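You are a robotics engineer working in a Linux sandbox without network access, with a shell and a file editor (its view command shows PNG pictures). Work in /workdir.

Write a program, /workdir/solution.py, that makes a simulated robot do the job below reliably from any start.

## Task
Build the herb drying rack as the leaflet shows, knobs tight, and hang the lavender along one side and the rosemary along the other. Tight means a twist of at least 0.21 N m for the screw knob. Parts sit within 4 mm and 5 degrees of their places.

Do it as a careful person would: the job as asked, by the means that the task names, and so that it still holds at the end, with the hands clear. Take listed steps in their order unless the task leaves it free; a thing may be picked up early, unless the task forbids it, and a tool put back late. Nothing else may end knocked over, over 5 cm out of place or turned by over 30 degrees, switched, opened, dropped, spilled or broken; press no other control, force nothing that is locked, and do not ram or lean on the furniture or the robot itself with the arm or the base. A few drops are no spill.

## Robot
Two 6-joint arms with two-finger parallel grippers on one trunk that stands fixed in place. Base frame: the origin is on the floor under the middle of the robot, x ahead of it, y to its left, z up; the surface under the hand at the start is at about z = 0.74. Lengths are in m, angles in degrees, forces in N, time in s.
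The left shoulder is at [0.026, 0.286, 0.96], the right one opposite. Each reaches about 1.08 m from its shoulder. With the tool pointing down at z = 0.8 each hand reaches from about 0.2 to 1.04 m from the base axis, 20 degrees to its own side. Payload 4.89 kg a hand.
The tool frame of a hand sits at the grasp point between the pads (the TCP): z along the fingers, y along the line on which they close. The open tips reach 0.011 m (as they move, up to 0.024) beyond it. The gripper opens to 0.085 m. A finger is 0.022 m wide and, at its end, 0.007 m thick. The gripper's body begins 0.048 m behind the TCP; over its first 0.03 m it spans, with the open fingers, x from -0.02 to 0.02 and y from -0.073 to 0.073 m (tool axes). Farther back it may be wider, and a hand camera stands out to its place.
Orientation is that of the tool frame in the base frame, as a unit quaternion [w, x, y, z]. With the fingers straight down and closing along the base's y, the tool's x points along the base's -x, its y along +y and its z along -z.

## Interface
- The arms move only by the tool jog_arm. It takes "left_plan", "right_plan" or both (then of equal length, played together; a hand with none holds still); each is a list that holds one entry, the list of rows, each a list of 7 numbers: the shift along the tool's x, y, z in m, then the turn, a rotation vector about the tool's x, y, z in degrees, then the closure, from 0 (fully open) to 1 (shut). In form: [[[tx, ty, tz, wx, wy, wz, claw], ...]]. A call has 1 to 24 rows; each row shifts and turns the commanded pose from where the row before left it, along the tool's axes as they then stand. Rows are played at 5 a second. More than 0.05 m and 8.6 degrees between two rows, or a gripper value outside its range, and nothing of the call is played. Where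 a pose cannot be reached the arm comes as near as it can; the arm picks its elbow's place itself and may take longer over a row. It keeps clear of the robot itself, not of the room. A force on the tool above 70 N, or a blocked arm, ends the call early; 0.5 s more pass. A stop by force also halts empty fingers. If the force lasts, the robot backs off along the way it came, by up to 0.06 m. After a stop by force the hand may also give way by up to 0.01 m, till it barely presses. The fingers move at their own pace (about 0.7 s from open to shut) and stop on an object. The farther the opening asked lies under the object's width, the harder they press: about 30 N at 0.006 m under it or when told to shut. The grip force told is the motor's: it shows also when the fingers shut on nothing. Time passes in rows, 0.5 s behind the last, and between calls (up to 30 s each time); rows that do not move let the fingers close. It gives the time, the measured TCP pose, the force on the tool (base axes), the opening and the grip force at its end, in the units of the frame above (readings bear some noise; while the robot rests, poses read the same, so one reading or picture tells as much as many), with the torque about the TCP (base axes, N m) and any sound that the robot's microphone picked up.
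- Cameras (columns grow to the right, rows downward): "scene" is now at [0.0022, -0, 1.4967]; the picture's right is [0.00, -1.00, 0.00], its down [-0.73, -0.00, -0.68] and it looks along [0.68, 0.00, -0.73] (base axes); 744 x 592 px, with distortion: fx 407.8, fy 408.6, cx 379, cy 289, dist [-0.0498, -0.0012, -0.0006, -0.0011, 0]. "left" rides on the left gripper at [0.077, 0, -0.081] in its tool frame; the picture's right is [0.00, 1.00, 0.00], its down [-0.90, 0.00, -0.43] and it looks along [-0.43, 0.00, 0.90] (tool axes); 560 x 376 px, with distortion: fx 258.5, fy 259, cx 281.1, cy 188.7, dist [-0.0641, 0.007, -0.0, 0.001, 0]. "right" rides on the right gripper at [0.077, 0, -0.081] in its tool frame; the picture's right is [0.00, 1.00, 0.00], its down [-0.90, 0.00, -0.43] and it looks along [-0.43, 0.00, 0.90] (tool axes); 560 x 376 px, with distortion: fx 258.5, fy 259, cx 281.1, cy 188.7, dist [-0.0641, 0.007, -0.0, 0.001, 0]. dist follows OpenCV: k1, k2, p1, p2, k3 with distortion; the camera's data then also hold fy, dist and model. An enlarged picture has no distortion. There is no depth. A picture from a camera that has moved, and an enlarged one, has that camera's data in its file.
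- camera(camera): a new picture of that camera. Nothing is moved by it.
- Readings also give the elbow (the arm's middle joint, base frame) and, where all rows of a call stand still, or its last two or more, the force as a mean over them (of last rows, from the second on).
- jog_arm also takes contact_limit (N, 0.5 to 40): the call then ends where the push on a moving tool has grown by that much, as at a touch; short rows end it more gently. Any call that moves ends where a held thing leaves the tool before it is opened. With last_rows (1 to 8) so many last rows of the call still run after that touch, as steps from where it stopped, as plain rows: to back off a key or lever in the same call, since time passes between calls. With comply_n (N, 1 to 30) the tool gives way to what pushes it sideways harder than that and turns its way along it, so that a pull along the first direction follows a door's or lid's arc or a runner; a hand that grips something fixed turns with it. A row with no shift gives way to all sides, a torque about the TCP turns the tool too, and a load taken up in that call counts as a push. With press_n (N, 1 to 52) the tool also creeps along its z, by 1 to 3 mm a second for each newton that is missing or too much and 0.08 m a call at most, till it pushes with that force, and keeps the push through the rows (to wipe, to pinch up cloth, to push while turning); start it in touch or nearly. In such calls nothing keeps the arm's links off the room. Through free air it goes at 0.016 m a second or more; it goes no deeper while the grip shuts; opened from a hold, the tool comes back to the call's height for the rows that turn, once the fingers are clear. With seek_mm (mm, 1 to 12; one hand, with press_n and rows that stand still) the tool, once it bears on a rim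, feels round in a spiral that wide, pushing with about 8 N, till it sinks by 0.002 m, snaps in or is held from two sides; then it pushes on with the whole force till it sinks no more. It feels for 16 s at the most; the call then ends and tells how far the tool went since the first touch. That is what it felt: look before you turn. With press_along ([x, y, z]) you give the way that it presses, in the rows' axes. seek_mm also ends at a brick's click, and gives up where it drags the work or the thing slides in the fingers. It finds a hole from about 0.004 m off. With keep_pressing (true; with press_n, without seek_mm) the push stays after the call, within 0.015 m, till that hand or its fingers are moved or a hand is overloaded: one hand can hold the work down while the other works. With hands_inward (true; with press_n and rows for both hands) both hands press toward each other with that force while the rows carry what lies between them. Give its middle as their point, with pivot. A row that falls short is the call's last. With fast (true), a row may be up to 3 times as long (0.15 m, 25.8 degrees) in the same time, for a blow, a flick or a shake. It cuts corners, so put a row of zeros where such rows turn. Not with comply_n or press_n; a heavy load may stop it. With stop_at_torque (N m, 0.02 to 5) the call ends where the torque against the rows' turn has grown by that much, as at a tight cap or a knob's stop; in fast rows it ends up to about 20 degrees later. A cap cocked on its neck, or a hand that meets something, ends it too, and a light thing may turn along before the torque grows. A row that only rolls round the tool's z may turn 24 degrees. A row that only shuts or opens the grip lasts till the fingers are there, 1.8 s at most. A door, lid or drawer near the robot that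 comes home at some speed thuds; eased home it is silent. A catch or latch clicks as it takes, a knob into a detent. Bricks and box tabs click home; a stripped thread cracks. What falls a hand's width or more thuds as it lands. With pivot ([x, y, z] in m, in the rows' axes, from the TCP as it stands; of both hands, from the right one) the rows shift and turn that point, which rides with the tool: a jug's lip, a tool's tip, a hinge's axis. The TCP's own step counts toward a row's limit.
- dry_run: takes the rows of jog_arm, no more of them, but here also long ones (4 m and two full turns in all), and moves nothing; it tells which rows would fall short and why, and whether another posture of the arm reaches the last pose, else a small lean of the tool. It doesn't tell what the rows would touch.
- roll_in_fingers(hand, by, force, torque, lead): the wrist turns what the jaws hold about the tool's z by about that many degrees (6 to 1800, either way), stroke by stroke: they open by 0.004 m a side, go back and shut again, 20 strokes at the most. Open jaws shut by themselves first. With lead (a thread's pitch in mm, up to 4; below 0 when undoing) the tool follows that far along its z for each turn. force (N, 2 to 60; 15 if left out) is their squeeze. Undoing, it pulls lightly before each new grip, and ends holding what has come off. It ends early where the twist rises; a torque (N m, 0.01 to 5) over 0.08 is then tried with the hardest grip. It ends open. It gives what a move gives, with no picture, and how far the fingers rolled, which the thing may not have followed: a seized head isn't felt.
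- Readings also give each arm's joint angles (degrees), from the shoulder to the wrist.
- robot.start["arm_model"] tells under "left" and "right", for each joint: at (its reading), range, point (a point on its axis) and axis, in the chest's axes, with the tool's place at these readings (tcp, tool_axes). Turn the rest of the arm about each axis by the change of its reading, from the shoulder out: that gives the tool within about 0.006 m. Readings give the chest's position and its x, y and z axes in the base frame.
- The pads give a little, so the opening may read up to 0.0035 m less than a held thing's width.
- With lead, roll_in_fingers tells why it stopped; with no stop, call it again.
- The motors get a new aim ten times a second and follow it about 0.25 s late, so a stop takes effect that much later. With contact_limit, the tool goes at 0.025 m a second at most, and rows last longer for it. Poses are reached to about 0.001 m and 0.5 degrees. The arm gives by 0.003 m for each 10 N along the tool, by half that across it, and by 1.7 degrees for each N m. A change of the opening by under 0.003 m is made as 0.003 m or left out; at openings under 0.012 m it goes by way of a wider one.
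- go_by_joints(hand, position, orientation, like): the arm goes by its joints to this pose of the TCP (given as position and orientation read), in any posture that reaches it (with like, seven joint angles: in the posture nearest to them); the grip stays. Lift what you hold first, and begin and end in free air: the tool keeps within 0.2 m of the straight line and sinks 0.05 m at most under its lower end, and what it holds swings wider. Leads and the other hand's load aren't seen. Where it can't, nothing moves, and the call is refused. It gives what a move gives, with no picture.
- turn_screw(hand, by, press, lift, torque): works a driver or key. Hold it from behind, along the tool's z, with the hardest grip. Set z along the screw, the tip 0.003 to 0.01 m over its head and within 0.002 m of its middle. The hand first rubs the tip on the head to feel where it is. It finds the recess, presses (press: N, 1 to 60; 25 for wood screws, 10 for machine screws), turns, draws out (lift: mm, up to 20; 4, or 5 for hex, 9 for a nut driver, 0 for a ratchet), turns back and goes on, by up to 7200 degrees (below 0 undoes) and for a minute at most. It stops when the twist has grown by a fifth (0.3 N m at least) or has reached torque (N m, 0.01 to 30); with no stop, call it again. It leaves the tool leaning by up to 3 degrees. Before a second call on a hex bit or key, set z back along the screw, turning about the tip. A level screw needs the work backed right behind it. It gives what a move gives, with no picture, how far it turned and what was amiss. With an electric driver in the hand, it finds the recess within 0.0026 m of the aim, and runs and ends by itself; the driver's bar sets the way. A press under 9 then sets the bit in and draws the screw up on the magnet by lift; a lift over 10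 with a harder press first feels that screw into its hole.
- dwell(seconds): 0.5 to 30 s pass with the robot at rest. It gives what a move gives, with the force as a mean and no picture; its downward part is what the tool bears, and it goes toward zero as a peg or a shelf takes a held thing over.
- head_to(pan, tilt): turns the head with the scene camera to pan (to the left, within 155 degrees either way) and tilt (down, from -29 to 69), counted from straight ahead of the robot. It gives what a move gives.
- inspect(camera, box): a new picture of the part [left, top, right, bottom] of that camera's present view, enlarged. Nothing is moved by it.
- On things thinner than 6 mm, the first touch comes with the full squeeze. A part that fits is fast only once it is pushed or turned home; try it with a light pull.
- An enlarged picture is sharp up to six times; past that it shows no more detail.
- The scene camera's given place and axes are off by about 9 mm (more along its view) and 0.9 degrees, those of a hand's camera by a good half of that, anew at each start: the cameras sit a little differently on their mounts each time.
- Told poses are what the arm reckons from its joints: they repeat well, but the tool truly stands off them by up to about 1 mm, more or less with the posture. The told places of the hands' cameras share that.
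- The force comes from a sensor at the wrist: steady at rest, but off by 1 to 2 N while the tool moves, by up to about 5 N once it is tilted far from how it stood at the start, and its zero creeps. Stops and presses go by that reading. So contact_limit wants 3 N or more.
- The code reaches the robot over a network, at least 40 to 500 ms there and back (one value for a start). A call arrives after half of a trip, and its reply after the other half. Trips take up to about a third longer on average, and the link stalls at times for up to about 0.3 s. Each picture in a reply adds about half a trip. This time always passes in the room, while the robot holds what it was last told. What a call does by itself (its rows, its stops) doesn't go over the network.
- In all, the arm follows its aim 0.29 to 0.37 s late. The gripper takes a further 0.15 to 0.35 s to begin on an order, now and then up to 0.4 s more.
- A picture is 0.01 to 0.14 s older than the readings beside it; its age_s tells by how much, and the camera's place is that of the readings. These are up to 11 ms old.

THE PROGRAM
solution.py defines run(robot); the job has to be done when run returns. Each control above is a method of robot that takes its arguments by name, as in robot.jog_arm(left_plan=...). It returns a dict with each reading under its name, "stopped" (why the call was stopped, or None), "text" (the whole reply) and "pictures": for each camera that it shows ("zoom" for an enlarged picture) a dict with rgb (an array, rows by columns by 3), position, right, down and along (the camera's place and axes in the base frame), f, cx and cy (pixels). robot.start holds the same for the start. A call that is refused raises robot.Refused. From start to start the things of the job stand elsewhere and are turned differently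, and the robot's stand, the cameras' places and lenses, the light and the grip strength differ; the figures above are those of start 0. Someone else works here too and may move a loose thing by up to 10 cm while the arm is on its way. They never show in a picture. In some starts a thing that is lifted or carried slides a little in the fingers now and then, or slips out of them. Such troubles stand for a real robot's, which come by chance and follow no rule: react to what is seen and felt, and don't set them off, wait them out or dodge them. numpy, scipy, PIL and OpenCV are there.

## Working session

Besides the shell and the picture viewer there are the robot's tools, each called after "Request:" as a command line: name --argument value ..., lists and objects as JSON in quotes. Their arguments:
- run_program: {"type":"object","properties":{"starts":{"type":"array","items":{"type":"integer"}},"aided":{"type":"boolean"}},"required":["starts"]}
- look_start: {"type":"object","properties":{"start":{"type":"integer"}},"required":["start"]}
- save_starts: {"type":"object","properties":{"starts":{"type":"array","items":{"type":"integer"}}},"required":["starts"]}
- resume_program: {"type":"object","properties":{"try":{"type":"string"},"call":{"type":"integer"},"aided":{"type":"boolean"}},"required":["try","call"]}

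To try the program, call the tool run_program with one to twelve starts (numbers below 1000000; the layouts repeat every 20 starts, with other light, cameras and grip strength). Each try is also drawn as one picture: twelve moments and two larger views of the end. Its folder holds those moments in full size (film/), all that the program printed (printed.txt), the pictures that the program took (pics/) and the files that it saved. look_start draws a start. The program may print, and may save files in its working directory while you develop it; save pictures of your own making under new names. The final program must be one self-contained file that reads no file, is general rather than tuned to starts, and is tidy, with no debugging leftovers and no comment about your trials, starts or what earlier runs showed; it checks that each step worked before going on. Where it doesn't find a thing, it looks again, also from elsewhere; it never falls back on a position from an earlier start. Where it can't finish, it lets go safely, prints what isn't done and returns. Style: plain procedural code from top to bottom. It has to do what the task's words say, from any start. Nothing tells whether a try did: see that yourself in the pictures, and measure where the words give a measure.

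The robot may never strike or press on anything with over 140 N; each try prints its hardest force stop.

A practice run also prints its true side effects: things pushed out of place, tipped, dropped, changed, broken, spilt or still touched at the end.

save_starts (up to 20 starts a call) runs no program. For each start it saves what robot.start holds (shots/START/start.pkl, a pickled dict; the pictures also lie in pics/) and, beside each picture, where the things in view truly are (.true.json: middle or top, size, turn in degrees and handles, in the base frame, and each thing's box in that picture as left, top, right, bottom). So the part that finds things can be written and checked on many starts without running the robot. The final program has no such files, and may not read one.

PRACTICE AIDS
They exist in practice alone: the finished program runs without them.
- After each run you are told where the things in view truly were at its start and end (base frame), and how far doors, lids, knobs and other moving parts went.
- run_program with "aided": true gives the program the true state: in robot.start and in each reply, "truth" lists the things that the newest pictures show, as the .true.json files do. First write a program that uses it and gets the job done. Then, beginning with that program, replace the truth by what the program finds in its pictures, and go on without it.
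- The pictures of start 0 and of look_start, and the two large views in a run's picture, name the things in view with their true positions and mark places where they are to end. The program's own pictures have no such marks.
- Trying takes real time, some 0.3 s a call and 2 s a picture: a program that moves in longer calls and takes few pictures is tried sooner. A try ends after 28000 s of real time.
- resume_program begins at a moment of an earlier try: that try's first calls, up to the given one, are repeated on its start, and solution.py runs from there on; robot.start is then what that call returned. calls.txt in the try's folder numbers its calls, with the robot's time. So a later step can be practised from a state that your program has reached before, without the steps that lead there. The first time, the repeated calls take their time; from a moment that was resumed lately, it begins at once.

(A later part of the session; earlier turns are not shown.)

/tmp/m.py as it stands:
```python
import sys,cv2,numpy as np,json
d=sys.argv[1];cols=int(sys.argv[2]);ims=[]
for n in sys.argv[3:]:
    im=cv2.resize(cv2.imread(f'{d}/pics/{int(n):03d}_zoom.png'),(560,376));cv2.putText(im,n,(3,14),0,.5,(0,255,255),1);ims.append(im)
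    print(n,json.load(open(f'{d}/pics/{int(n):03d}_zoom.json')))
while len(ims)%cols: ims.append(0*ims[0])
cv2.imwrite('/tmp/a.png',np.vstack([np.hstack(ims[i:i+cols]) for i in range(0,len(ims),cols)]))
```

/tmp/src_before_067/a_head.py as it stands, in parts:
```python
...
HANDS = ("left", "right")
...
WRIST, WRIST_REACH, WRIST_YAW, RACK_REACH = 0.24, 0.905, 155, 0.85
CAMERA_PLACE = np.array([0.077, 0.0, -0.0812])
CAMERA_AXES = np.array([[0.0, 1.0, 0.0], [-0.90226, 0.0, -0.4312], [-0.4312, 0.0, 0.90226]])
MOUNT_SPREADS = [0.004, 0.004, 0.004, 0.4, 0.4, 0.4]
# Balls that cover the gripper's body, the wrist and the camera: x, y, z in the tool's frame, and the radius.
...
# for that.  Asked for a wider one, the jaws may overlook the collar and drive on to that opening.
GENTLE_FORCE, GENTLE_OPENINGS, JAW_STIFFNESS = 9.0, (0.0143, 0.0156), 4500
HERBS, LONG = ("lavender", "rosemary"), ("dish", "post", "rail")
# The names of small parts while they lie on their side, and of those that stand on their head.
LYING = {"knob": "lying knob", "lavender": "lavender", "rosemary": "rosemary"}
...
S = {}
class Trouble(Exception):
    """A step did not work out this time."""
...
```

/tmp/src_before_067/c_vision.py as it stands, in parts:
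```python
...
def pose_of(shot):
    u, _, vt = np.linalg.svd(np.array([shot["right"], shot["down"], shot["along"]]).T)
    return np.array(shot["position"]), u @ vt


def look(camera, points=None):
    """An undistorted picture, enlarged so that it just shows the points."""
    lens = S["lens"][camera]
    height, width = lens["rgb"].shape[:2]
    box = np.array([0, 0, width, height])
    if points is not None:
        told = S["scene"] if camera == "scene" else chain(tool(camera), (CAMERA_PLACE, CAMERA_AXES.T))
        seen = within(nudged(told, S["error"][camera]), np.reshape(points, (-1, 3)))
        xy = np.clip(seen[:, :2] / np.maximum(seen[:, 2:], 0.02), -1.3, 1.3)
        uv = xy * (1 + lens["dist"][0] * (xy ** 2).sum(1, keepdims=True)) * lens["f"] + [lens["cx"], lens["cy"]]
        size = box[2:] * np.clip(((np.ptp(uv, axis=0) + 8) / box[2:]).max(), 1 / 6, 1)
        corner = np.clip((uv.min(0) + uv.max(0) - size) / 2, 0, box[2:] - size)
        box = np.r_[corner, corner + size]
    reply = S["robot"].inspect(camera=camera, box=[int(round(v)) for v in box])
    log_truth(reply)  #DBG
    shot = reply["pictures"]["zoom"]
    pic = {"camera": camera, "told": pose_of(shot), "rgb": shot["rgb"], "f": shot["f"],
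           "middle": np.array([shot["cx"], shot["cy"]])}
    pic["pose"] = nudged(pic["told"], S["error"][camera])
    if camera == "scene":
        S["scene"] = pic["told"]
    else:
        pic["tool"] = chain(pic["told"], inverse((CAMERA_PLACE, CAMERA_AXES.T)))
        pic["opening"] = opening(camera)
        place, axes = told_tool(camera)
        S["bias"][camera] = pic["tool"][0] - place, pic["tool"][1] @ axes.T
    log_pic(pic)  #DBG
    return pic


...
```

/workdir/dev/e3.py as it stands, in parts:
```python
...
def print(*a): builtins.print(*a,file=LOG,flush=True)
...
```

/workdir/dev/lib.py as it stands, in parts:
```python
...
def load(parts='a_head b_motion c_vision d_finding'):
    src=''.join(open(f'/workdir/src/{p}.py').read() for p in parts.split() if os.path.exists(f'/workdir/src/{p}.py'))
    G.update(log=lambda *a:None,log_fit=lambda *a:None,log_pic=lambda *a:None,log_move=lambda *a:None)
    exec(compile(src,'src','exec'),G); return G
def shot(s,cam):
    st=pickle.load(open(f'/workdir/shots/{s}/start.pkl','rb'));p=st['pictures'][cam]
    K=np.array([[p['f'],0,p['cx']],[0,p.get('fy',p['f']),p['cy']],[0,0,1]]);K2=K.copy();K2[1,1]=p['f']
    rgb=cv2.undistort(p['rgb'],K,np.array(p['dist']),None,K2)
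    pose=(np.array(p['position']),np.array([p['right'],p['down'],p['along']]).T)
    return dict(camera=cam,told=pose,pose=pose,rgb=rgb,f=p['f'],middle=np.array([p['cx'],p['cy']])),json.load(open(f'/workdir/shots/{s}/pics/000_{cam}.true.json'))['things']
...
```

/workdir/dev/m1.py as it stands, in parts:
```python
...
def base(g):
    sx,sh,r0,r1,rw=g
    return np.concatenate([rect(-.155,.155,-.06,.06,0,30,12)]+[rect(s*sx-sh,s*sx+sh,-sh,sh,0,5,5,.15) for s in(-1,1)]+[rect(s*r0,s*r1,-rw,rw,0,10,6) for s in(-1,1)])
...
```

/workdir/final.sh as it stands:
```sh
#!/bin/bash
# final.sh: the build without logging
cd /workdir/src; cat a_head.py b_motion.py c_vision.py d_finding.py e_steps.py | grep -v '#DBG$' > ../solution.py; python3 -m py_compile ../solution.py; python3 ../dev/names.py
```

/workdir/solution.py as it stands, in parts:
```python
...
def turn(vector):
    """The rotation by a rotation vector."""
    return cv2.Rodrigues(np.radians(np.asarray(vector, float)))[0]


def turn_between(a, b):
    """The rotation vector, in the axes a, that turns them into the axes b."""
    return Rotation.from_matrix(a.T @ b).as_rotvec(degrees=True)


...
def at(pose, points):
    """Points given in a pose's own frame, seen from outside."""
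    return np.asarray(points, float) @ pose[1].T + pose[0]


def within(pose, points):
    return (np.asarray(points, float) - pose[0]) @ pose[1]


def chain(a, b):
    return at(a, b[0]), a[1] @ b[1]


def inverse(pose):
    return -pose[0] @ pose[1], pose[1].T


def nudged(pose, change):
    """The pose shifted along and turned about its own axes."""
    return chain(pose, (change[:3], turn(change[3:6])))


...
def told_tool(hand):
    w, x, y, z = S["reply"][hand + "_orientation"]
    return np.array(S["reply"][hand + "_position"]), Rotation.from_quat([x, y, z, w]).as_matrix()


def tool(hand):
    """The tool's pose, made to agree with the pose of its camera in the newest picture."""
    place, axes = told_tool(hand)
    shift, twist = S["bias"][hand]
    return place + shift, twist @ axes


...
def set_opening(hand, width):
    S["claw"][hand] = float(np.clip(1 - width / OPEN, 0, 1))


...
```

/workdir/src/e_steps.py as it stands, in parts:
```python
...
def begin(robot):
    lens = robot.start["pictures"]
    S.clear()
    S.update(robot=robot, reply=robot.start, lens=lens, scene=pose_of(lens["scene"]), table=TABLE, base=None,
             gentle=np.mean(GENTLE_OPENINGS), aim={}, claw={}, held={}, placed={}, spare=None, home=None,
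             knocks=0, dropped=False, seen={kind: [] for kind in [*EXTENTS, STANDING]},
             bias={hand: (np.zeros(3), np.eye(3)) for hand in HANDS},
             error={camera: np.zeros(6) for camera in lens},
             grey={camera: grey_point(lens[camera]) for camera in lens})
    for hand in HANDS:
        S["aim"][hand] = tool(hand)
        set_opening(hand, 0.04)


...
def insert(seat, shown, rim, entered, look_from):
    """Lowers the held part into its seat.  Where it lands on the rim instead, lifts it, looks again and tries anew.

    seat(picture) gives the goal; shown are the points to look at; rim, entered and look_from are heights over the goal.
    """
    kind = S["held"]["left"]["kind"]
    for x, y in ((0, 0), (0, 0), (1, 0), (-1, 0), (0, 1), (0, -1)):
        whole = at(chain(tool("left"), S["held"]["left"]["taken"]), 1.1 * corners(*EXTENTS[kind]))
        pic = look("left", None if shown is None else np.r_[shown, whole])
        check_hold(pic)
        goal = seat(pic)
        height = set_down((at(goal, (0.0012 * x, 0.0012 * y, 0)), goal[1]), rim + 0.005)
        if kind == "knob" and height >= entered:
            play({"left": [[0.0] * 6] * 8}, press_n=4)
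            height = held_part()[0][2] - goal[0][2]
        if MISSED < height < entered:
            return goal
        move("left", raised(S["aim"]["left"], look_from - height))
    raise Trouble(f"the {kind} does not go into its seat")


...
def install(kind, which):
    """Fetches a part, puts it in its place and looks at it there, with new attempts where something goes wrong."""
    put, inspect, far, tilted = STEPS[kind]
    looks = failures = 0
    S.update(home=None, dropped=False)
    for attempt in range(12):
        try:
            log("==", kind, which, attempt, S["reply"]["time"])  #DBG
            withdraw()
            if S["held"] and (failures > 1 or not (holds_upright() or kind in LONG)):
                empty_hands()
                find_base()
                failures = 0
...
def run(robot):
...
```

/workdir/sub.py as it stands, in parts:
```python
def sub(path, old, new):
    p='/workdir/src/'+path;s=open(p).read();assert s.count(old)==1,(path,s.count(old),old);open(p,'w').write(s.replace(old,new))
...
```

```bash
cd /workdir; cat > /tmp/e.py <<'E'
from sub import *
sub('c_vision.py','''def look(camera, points=None):''','''def to_usual_mount(hand):
    """The nudge that takes the told pose of a hand's camera to its usual mount; none where that is only noise."""
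    told, usual = pose_of(S["lens"][hand]), chain(told_tool(hand), MOUNT)
    shift, twist = within(told, usual[0]), turn_between(told[1], usual[1])
    return np.r_[shift * (np.linalg.norm(shift) > 0.0012), twist * (np.linalg.norm(twist) > 0.35)]


def look(camera, points=None):''')
sub('c_vision.py','chain(tool(camera), (CAMERA_PLACE, CAMERA_AXES.T))','chain(tool(camera), MOUNT)')
sub('c_vision.py','''    pic = {"camera": camera, "told": pose_of(shot), "rgb": shot["rgb"], "f": shot["f"],
''','''    pic = {"camera": camera, "told": nudged(pose_of(shot), S["remount"][camera]), "rgb": shot["rgb"], "f": shot["f"],
''')
sub('c_vision.py','inverse((CAMERA_PLACE, CAMERA_AXES.T))','inverse(MOUNT)')
sub('a_head.py','''CAMERA_PLACE = np.array([0.077, 0.0, -0.0812])
CAMERA_AXES = np.array([[0.0, 1.0, 0.0], [-0.90226, 0.0, -0.4312], [-0.4312, 0.0, 0.90226]])
''','''# The usual pose of a hand's camera in the tool's frame, and how far it may be off that.
MOUNT = np.array([0.077, 0.0, -0.0812]), np.array([[0, 1, 0], [-0.90226, 0, -0.4312], [-0.4312, 0, 0.90226]]).T
''')
sub('e_steps.py','''             error={camera: np.zeros(6) for camera in lens},
''','''             error={camera: np.zeros(6) for camera in lens}, remount={"scene": np.zeros(6)},
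''')
sub('e_steps.py','''        S["aim"][hand] = tool(hand)
        set_opening(hand, 0.04)
''','''        S["aim"][hand], S["remount"][hand] = tool(hand), to_usual_mount(hand)
        set_opening(hand, 0.04)
''')
sub('e_steps.py','''    seat(picture) gives the goal; shown are the points to look at; rim, entered and look_from are heights over the goal.
    """
    kind = S["held"]["left"]["kind"]
''','''    seat(picture) gives the goal; shown are the points to look at; rim, entered and look_from are heights over the goal.
    After a round of misses, the next round feels in other directions and farther out.
    """
    kind = S["held"]["left"]["kind"]
    aside = turn([0, 0, 45 * S["misses"]]) * (0.0012 + 0.0008 * (S["misses"] % 4))
''')
sub('e_steps.py','at(goal, (0.0012 * x, 0.0012 * y, 0))','at(goal, aside @ (x, y, 0))')
sub('e_steps.py','''    raise Trouble(f"the {kind} does not go into its seat")''','''    S["misses"] += 1
    raise Trouble(f"the {kind} does not go into its seat")''')
sub('e_steps.py','S.update(home=None, dropped=False)','S.update(home=None, dropped=False, misses=0)')
sub('e_steps.py','knocks=0, dropped=False, seen','knocks=0, misses=0, dropped=False, seen')
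E
PYTHONPATH=. python3 /tmp/e.py; grep -n 'CAMERA_' src/*.py; ./final.sh; diff /tmp/solution_067.py solution.py | grep -c '^[<>]'; cd dev; cat > t12.py <<'E'
from hand import *
class R: pass
for n in ('227','8','134','130','10','0','236'):
    r=R(); r.start=pickle.load(open(f'/workdir/shots/{n}/start.pkl','rb')); begin(r)
    print(n,[(S['remount'][h]*[1e3,1e3,1e3,1,1,1]).round(1).tolist() for h in HANDS])
E
python3 t12.py; cd ../runs/067_start232; awk '$2>190 && $2<260' calls.txt | awk '{printf "%s:%s:%s ", $1,$2,substr($4,1,1)}'; echo; grep roll calls.txt; for f in pics/*_zoom.json; do python3 -c "
import json,sys;j=json.load(open('$f'));print('$f'[5:8],j['position'],j['f'])"; done | sed -n 22,42p
```

```text
unused ['hang', 'inspect_bunch', 'run']
long []
30
227 [[0.6, -0.2, -5.9, -0.0, 0.0, -0.0], [-0.0, -0.0, -0.0, -0.0, 0.0, -0.0]]
8 [[-0.0, -0.0, 0.0, 0.0, -0.0, 0.0], [-0.2, 4.5, -0.2, 0.0, -0.0, 0.0]]
134 [[-0.2, 0.3, -1.7, -0.0, -0.0, 0.0], [0.0, 0.0, -0.0, -0.0, 0.0, 0.0]]
130 [[0.5, -0.2, -1.1, -0.0, -0.0, 0.0], [-0.0, -0.0, -0.0, -0.0, -0.0, -0.0]]
10 [[-0.0, -0.0, 0.0, 0.0, -0.0, -0.0], [0.0, 0.0, -0.0, 0.0, -0.0, -0.0]]
0 [[0.0, -0.0, 0.0, 0.0, 0.0, 0.0], [0.0, 0.0, -0.0, -0.0, 0.0, 0.0]]
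236 [[-0.0, -0.0, 0.0, -0.0, 0.0, 0.0], [0.0, -0.0, -0.0, -0.0, 0.0, 0.0]]
100:190.4:j 101:190.6:i 102:192.4:j 103:192.5:i 104:194.1:j 105:194.3:i 106:195.9:j 107:196.1:i 108:200.1:j 109:200.2:i 110:202.4:j 111:204.0:j 112:209.1:j 113:209.2:i 114:211.3:j 115:212.5:j 116:214.2:j 
117 281.9 s roll_in_fingers
118 346.8 s roll_in_fingers
119 384.1 s roll_in_fingers
140 487.5 s roll_in_fingers
141 552.0 s roll_in_fingers
142 597.7 s roll_in_fingers
080 [0.718, 0.343, 1.0458] 619.1
086 [0.6198, 0.1482, 1.0438] 353.7
095 [0.6175, 0.1493, 1.0435] 347.2
103 [0.6366, 0.1481, 1.0819] 834.9
106 [0.6242, 0.4007, 0.9668] 230.7
108 [0.6147, 0.419, 0.9675] 230.7
110 [0.5949, 0.4197, 0.8751] 230.7
115 [0.6919, 0.0946, 1.0797] 230.7
122 [0.6107, 0.0221, 1.1239] 230.7
125 [0.7061, 0.3279, 0.9043] 230.7
127 [0.6496, 0.3453, 0.8798] 774.6
129 [0.6984, 0.343, 0.9048] 230.7
131 [0.6974, 0.2969, 0.9039] 230.7
133 [0.7223, 0.2208, 0.88] 778.8
138 [0.6177, 0.1449, 1.0931] 548.0
151 [0.6111, 0.0228, 1.125] 230.7
153 [0.6179, 0.1444, 1.0858] 740.5
155 [0.8256, 0.1033, 1.1307] 230.7
157 [0.0086, 0.0018, 1.4957] 498.0
160 [0.6778, 0.3779, 0.9048] 230.7
162 [0.6213, 0.3973, 0.8796] 774.6
```

```bash
cd /workdir/runs/067_start232; python3 /tmp/m.py . 3 125 127 129 131 133 157 >/dev/null; cd ../067_start227; ls pics | grep png | tr -d '_zom.png' | tr '\n' ' ' | tail -c 420; grep roll calls.txt
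```

```text
522 530 538 546 551 557 564 569 575 588 590 592 594 599 605 610 618 625 630 638 644 650 657 662 667 677 679 681 685 696 698 700 702 704 707 709 711 715 722 733 735 737 739 748 750 756 759 767 769 771 773 780 782 788 791 799 801 803 805 811 813 819 822 828 830 833 835 841 843 849 852 860 862 864 866 872 874 880 883 891 893 895 897 905 907 913 916 924 926 928 930 936 939 945 948 955 957 959 961 967 969 975 978 987 989 635 1074.1 s roll_in_fingers
636 1137.8 s roll_in_fingers
637 1174.4 s roll_in_fingers
669 1297.8 s roll_in_fingers
670 1361.3 s roll_in_fingers
671 1396.8 s roll_in_fingers
```

View /tmp/a.png

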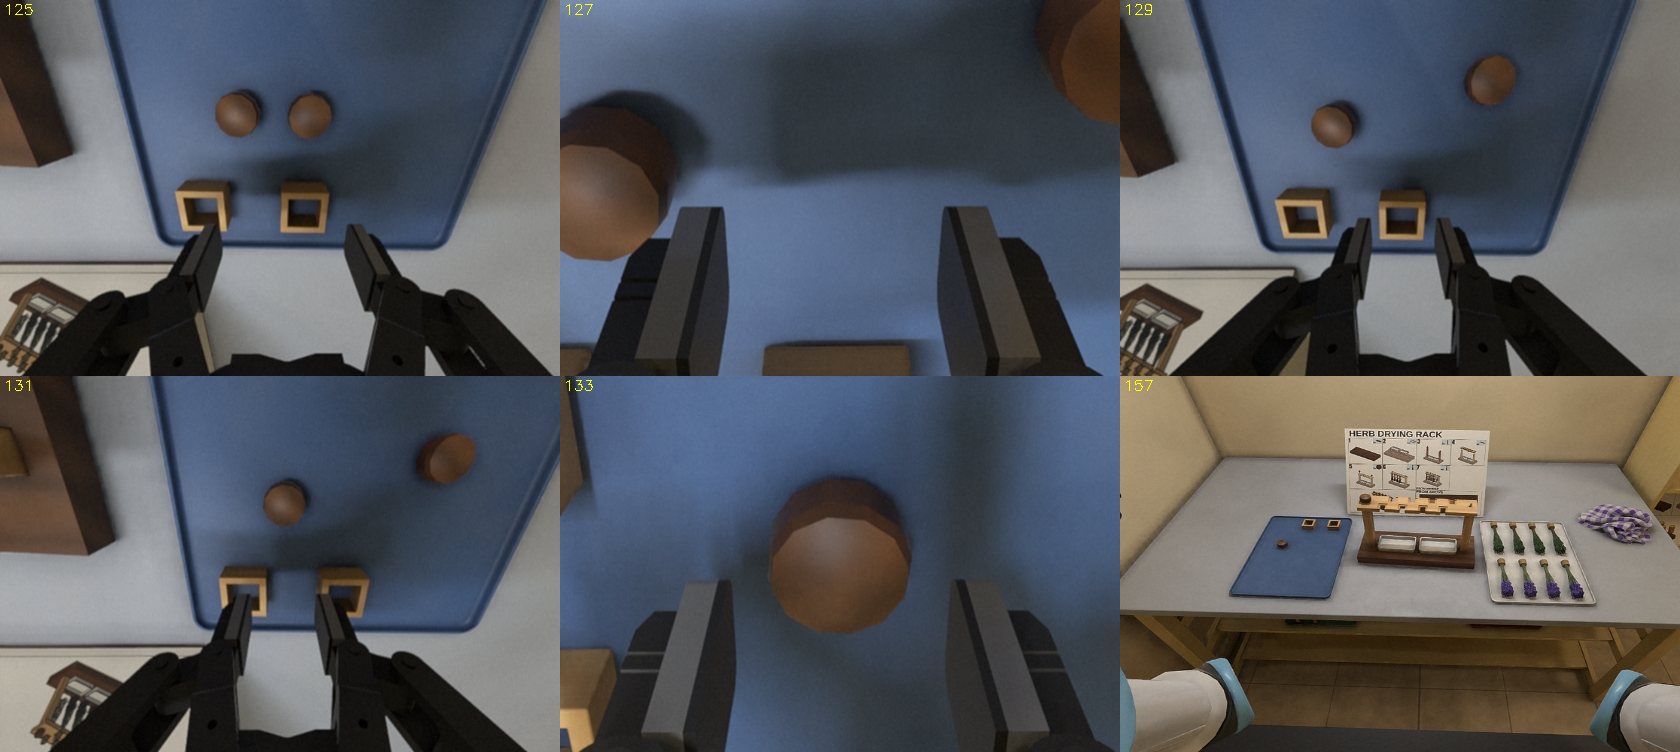

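```bash
cd /workdir; ./final.sh; cp solution.py dev/solution_069.py
```

```text
unused ['hang', 'inspect_bunch', 'run']
long []
```

Request:
run_program --starts '[227,215]'

```text
start 227: the program ran to its end; ended at 938 s after 370 calls; force stops 0; side effects: none; picture: runs/070_start227/film.png
truly, at the start (base frame, m): herb rack base middle [0.673, 0.081, 0.755], turned -86.0 degrees; rack post middle [0.747, 0.379, 0.848], turned -90.0 degrees; bud dish middle [0.51, 0.341, 0.753], turned -90.0 degrees; rack post middle [0.747, 0.304, 0.848], turned -90.0 degrees; bud dish middle [0.596, 0.353, 0.753], turned 82.0 degrees; slotted rail middle [0.622, 0.453, 0.75], turned 0.0 degrees; lavender bunch middle [0.522, -0.15, 0.756], turned -90.0 degrees; lavender bunch middle [0.523, -0.206, 0.756], turned -90.0 degrees; lavender bunch middle [0.523, -0.262, 0.756], turned -90.0 degrees; lavender bunch middle [0.524, -0.318, 0.756], turned -90.0 degrees; rosemary bunch middle [0.692, -0.148, 0.756], turned -90.0 degrees; rosemary bunch middle [0.693, -0.204, 0.756], turned -90.0 degrees; rosemary bunch middle [0.693, -0.26, 0.756], turned -90.0 degrees; rosemary bunch middle [0.694, -0.316, 0.756], turned -90.0 degrees; screw knob middle [0.694, 0.348, 0.754], turned -144.0 degrees; screw knob middle [0.694, 0.285, 0.754], turned 159.0 degrees
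truly, at the end (base frame, m): herb rack base middle [0.673, 0.081, 0.755], turned -86.0 degrees; rack post middle [0.682, -0.045, 0.851], turned -88.0 degrees; bud dish middle [0.677, 0.025, 0.774], turned -86.0 degrees; rack post middle [0.665, 0.206, 0.851], turned -87.0 degrees; bud dish middle [0.669, 0.136, 0.774], turned 94.0 degrees; slotted rail middle [0.674, 0.08, 0.938], turned -86.0 degrees; lavender bunch middle [0.695, -0.001, 0.89], turned 28.0 degrees; lavender bunch middle [0.692, 0.046, 0.89], turned 26.0 degrees; lavender bunch middle [0.685, 0.143, 0.89], turned 27.0 degrees; lavender bunch middle [0.688, 0.095, 0.89], turned 27.0 degrees; rosemary bunch middle [0.656, 0.113, 0.89], turned 26.0 degrees; rosemary bunch middle [0.652, 0.162, 0.89], turned 27.0 degrees; rosemary bunch middle [0.662, 0.017, 0.89], turned 27.0 degrees; rosemary bunch middle [0.659, 0.065, 0.89], turned 28.0 degrees; screw knob middle [0.665, 0.206, 0.954], turned -172.0 degrees; screw knob middle [0.682, -0.045, 0.954], turned -139.0 degrees
The rack is built and the herbs are hung.

start 215: the program ran to its end; ended at 1022 s after 367 calls; force stops 0; side effects: none; picture: runs/070_start215/film.png
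truly, at the start (base frame, m): herb rack base middle [0.662, 0.078, 0.755], turned -83.0 degrees; rack post middle [0.746, 0.391, 0.848], turned -88.0 degrees; bud dish middle [0.511, 0.345, 0.753], turned -88.0 degrees; rack post middle [0.749, 0.316, 0.848], turned -88.0 degrees; bud dish middle [0.601, 0.348, 0.753], turned -88.0 degrees; slotted rail middle [0.598, 0.458, 0.75], turned -175.0 degrees; lavender bunch middle [0.523, -0.143, 0.756], turned -90.0 degrees; lavender bunch middle [0.524, -0.199, 0.756], turned -90.0 degrees; lavender bunch middle [0.525, -0.255, 0.756], turned -90.0 degrees; lavender bunch middle [0.526, -0.311, 0.756], turned -90.0 degrees; rosemary bunch middle [0.693, -0.141, 0.756], turned -90.0 degrees; rosemary bunch middle [0.694, -0.197, 0.756], turned -90.0 degrees; rosemary bunch middle [0.695, -0.253, 0.756], turned -90.0 degrees; rosemary bunch middle [0.696, -0.309, 0.756], turned -90.0 degrees; screw knob middle [0.678, 0.389, 0.754], turned 92.0 degrees; screw knob middle [0.669, 0.301, 0.754], turned 114.0 degrees
truly, at the end (base frame, m): herb rack base middle [0.662, 0.078, 0.755], turned -83.0 degrees; rack post middle [0.646, 0.203, 0.851], turned -84.0 degrees; bud dish middle [0.668, 0.024, 0.774], turned -83.0 degrees; rack post middle [0.678, -0.047, 0.851], turned -84.0 degrees; bud dish middle [0.655, 0.133, 0.774], turned -83.0 degrees; slotted rail middle [0.662, 0.078, 0.938], turned 97.0 degrees; lavender bunch middle [0.689, -0.003, 0.89], turned 30.0 degrees; lavender bunch middle [0.678, 0.093, 0.89], turned 30.0 degrees; lavender bunch middle [0.682, 0.046, 0.89], turned 29.0 degrees; lavender bunch middle [0.67, 0.14, 0.89], turned 31.0 degrees; rosemary bunch middle [0.636, 0.157, 0.89], turned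 30.0 degrees; rosemary bunch middle [0.648, 0.063, 0.89], turned 29.0 degrees; rosemary bunch middle [0.642, 0.11, 0.89], turned 30.0 degrees; rosemary bunch middle [0.654, 0.015, 0.89], turned 31.0 degrees; screw knob middle [0.646, 0.203, 0.954], turned 63.0 degrees; screw knob middle [0.678, -0.047, 0.954], turned 169.0 degrees
The rack is built and the herbs are hung.
```

```bash
cd /workdir; grep -nE 'DBG|log\(|log_|save_state|pickle|open\(|truth|trial|earlier|\bstart [0-9]' solution.py; grep -n '^ *#' solution.py | grep -v -- '-----' | cut -c1-140; grep -n 'print(' solution.py; wc -l solution.py; python3 -m pyflakes solution.py 2>&1 | head; awk 'BEGIN{b=0} /^$/{b++; if(b>2) print "blank run at", NR; next} {b=0}' solution.py
```

```text
661:    logs = np.log(cv2.GaussianBlur(rgb.astype(np.float32), (0, 0), 0.8) + 6)
705:        logs = cv2.GaussianBlur(np.log(pic["rgb"].max(2).astype(np.float32) + 10), (0, 0), blur + 0.6)
14:# The robot.
20:# The usual pose of a hand's camera in the tool's frame, and how far it may be off that.
23:# Balls that cover the gripper's body, the wrist and the camera: x, y, z in the tool's frame, and the radius.
27:# The table's rough height and the stretch of it that is searched, and the parts.
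39:# The force with which a bunch is held, so that two hands at once do not crush it, and the openings that may be asked
40:# for that.  Asked for a wider one, the jaws may overlook the collar and drive on to that opening.
43:# The names of small parts while they lie on their side, and of those that stand on their head.
46:# The tool's axes in the frame of a lying part that it takes from above.
48:# A part is lowered to this far under its place at the most.  One that gets under the second height has missed its seat.
51:# For each kind of part: the middle and the half sizes of its box, and how wide it is between the fingers.
59:# How far the left hand's finger tips reach down each part.
63:# Colours as hue, width of hue, least strength and least brightness; the cell size of views from above.
67:# The least colour score with which a part counts as seen from close by.
71:# What is known while the program runs: the robot, its last reply, each hand's aim, the cameras' errors, the parts.
84:# A pose is a pair: a place and a matrix of axes.
390:# An outline is an array of short strokes, each a pair of points on an edge of the part.
1529:# For each kind of part, one function puts it in its place, and one looks at that place from above.  The latter gives
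1530:# the pose at which the part is seen, the support of that fit, and the pose that it should have.
1686:# For each kind: the two functions, and how far off its place and how much tilted the part may be seen.
1791:            print(f"Trying again: {why}.")
1800:            print(f"Trying again: {why}.")
1832:            print(f"The hands are not yet free: {why}.")
1839:        print("The rack is built and the herbs are hung.")
1841:        print(f"Not finished: {why}.")
1842 solution.py
python3.13: No module named pyflakes
```

```bash
cd /workdir; cat > /tmp/e.py <<'E'
from sub import *
sub('e_steps.py','''        print(f"Not finished: {why}.")
''','''        wanting = {kind: count - sum(key[0] == kind for key in S["placed"]) for kind, count in COUNTS.items()}
        print(f"Not finished: {why}.")
        print("Still to be put in place:", ", ".join(f"{count} x {kind}" for kind, count in wanting.items() if count))
''')
sub('a_head.py','''HERBS, LONG = ("lavender", "rosemary"), ("dish", "post", "rail")
''','''COUNTS = {"dish": 2, "post": 2, "rail": 1, "knob": 2, "lavender": 4, "rosemary": 4}
HERBS, LONG = ("lavender", "rosemary"), ("dish", "post", "rail")
''')
sub('a_head.py','''JAW_STIFFNESS = 9.0, (0.0143, 0.0156), 4500
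COUNTS''','''JAW_STIFFNESS = 9.0, (0.0143, 0.0156), 4500
# The kinds of parts that go onto the base.
COUNTS''')
E
PYTHONPATH=. python3 /tmp/e.py; ./final.sh; python3 - <<'E'
import re
s=open('/workdir/solution.py').read()
L=s.split('\n')
for i,l in enumerate(L):
    if (l.startswith(('def ','class ','# ----'))) and i>3:
        j=i-1
        n=0
        while L[j]=='': n+=1; j-=1
        if n!=2 and not L[j].startswith('#'): print(i+1,n,l[:70])
import pickle,sys
sys.path.insert(0,'/workdir'); import solution as m
class R:
    class Refused(Exception): pass
    start=pickle.load(open('/workdir/shots/0/start.pkl','rb'))
    def jog_arm(self,**k): raise self.Refused("test")
m.run(R())
E
diff dev/solution_069.py solution.py
```

```text
unused ['hang', 'inspect_bunch', 'run']
long []
Not finished: test.
Still to be put in place: 2 x dish, 2 x post, 1 x rail, 2 x knob, 4 x lavender, 4 x rosemary
The hands are not yet free: test.
The hands are not yet free: test.
41a42,43
> # The kinds of parts that go onto the base.
> COUNTS = {"dish": 2, "post": 2, "rail": 1, "knob": 2, "lavender": 4, "rosemary": 4}
1840a1843
>         wanting = {kind: count - sum(key[0] == kind for key in S["placed"]) for kind, count in COUNTS.items()}
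1841a1845
>         print("Still to be put in place:", ", ".join(f"{count} x {kind}" for kind, count in wanting.items() if count))
```

```bash
cd /workdir; cp solution.py dev/solution_071.py
```

```text
(no output)
```

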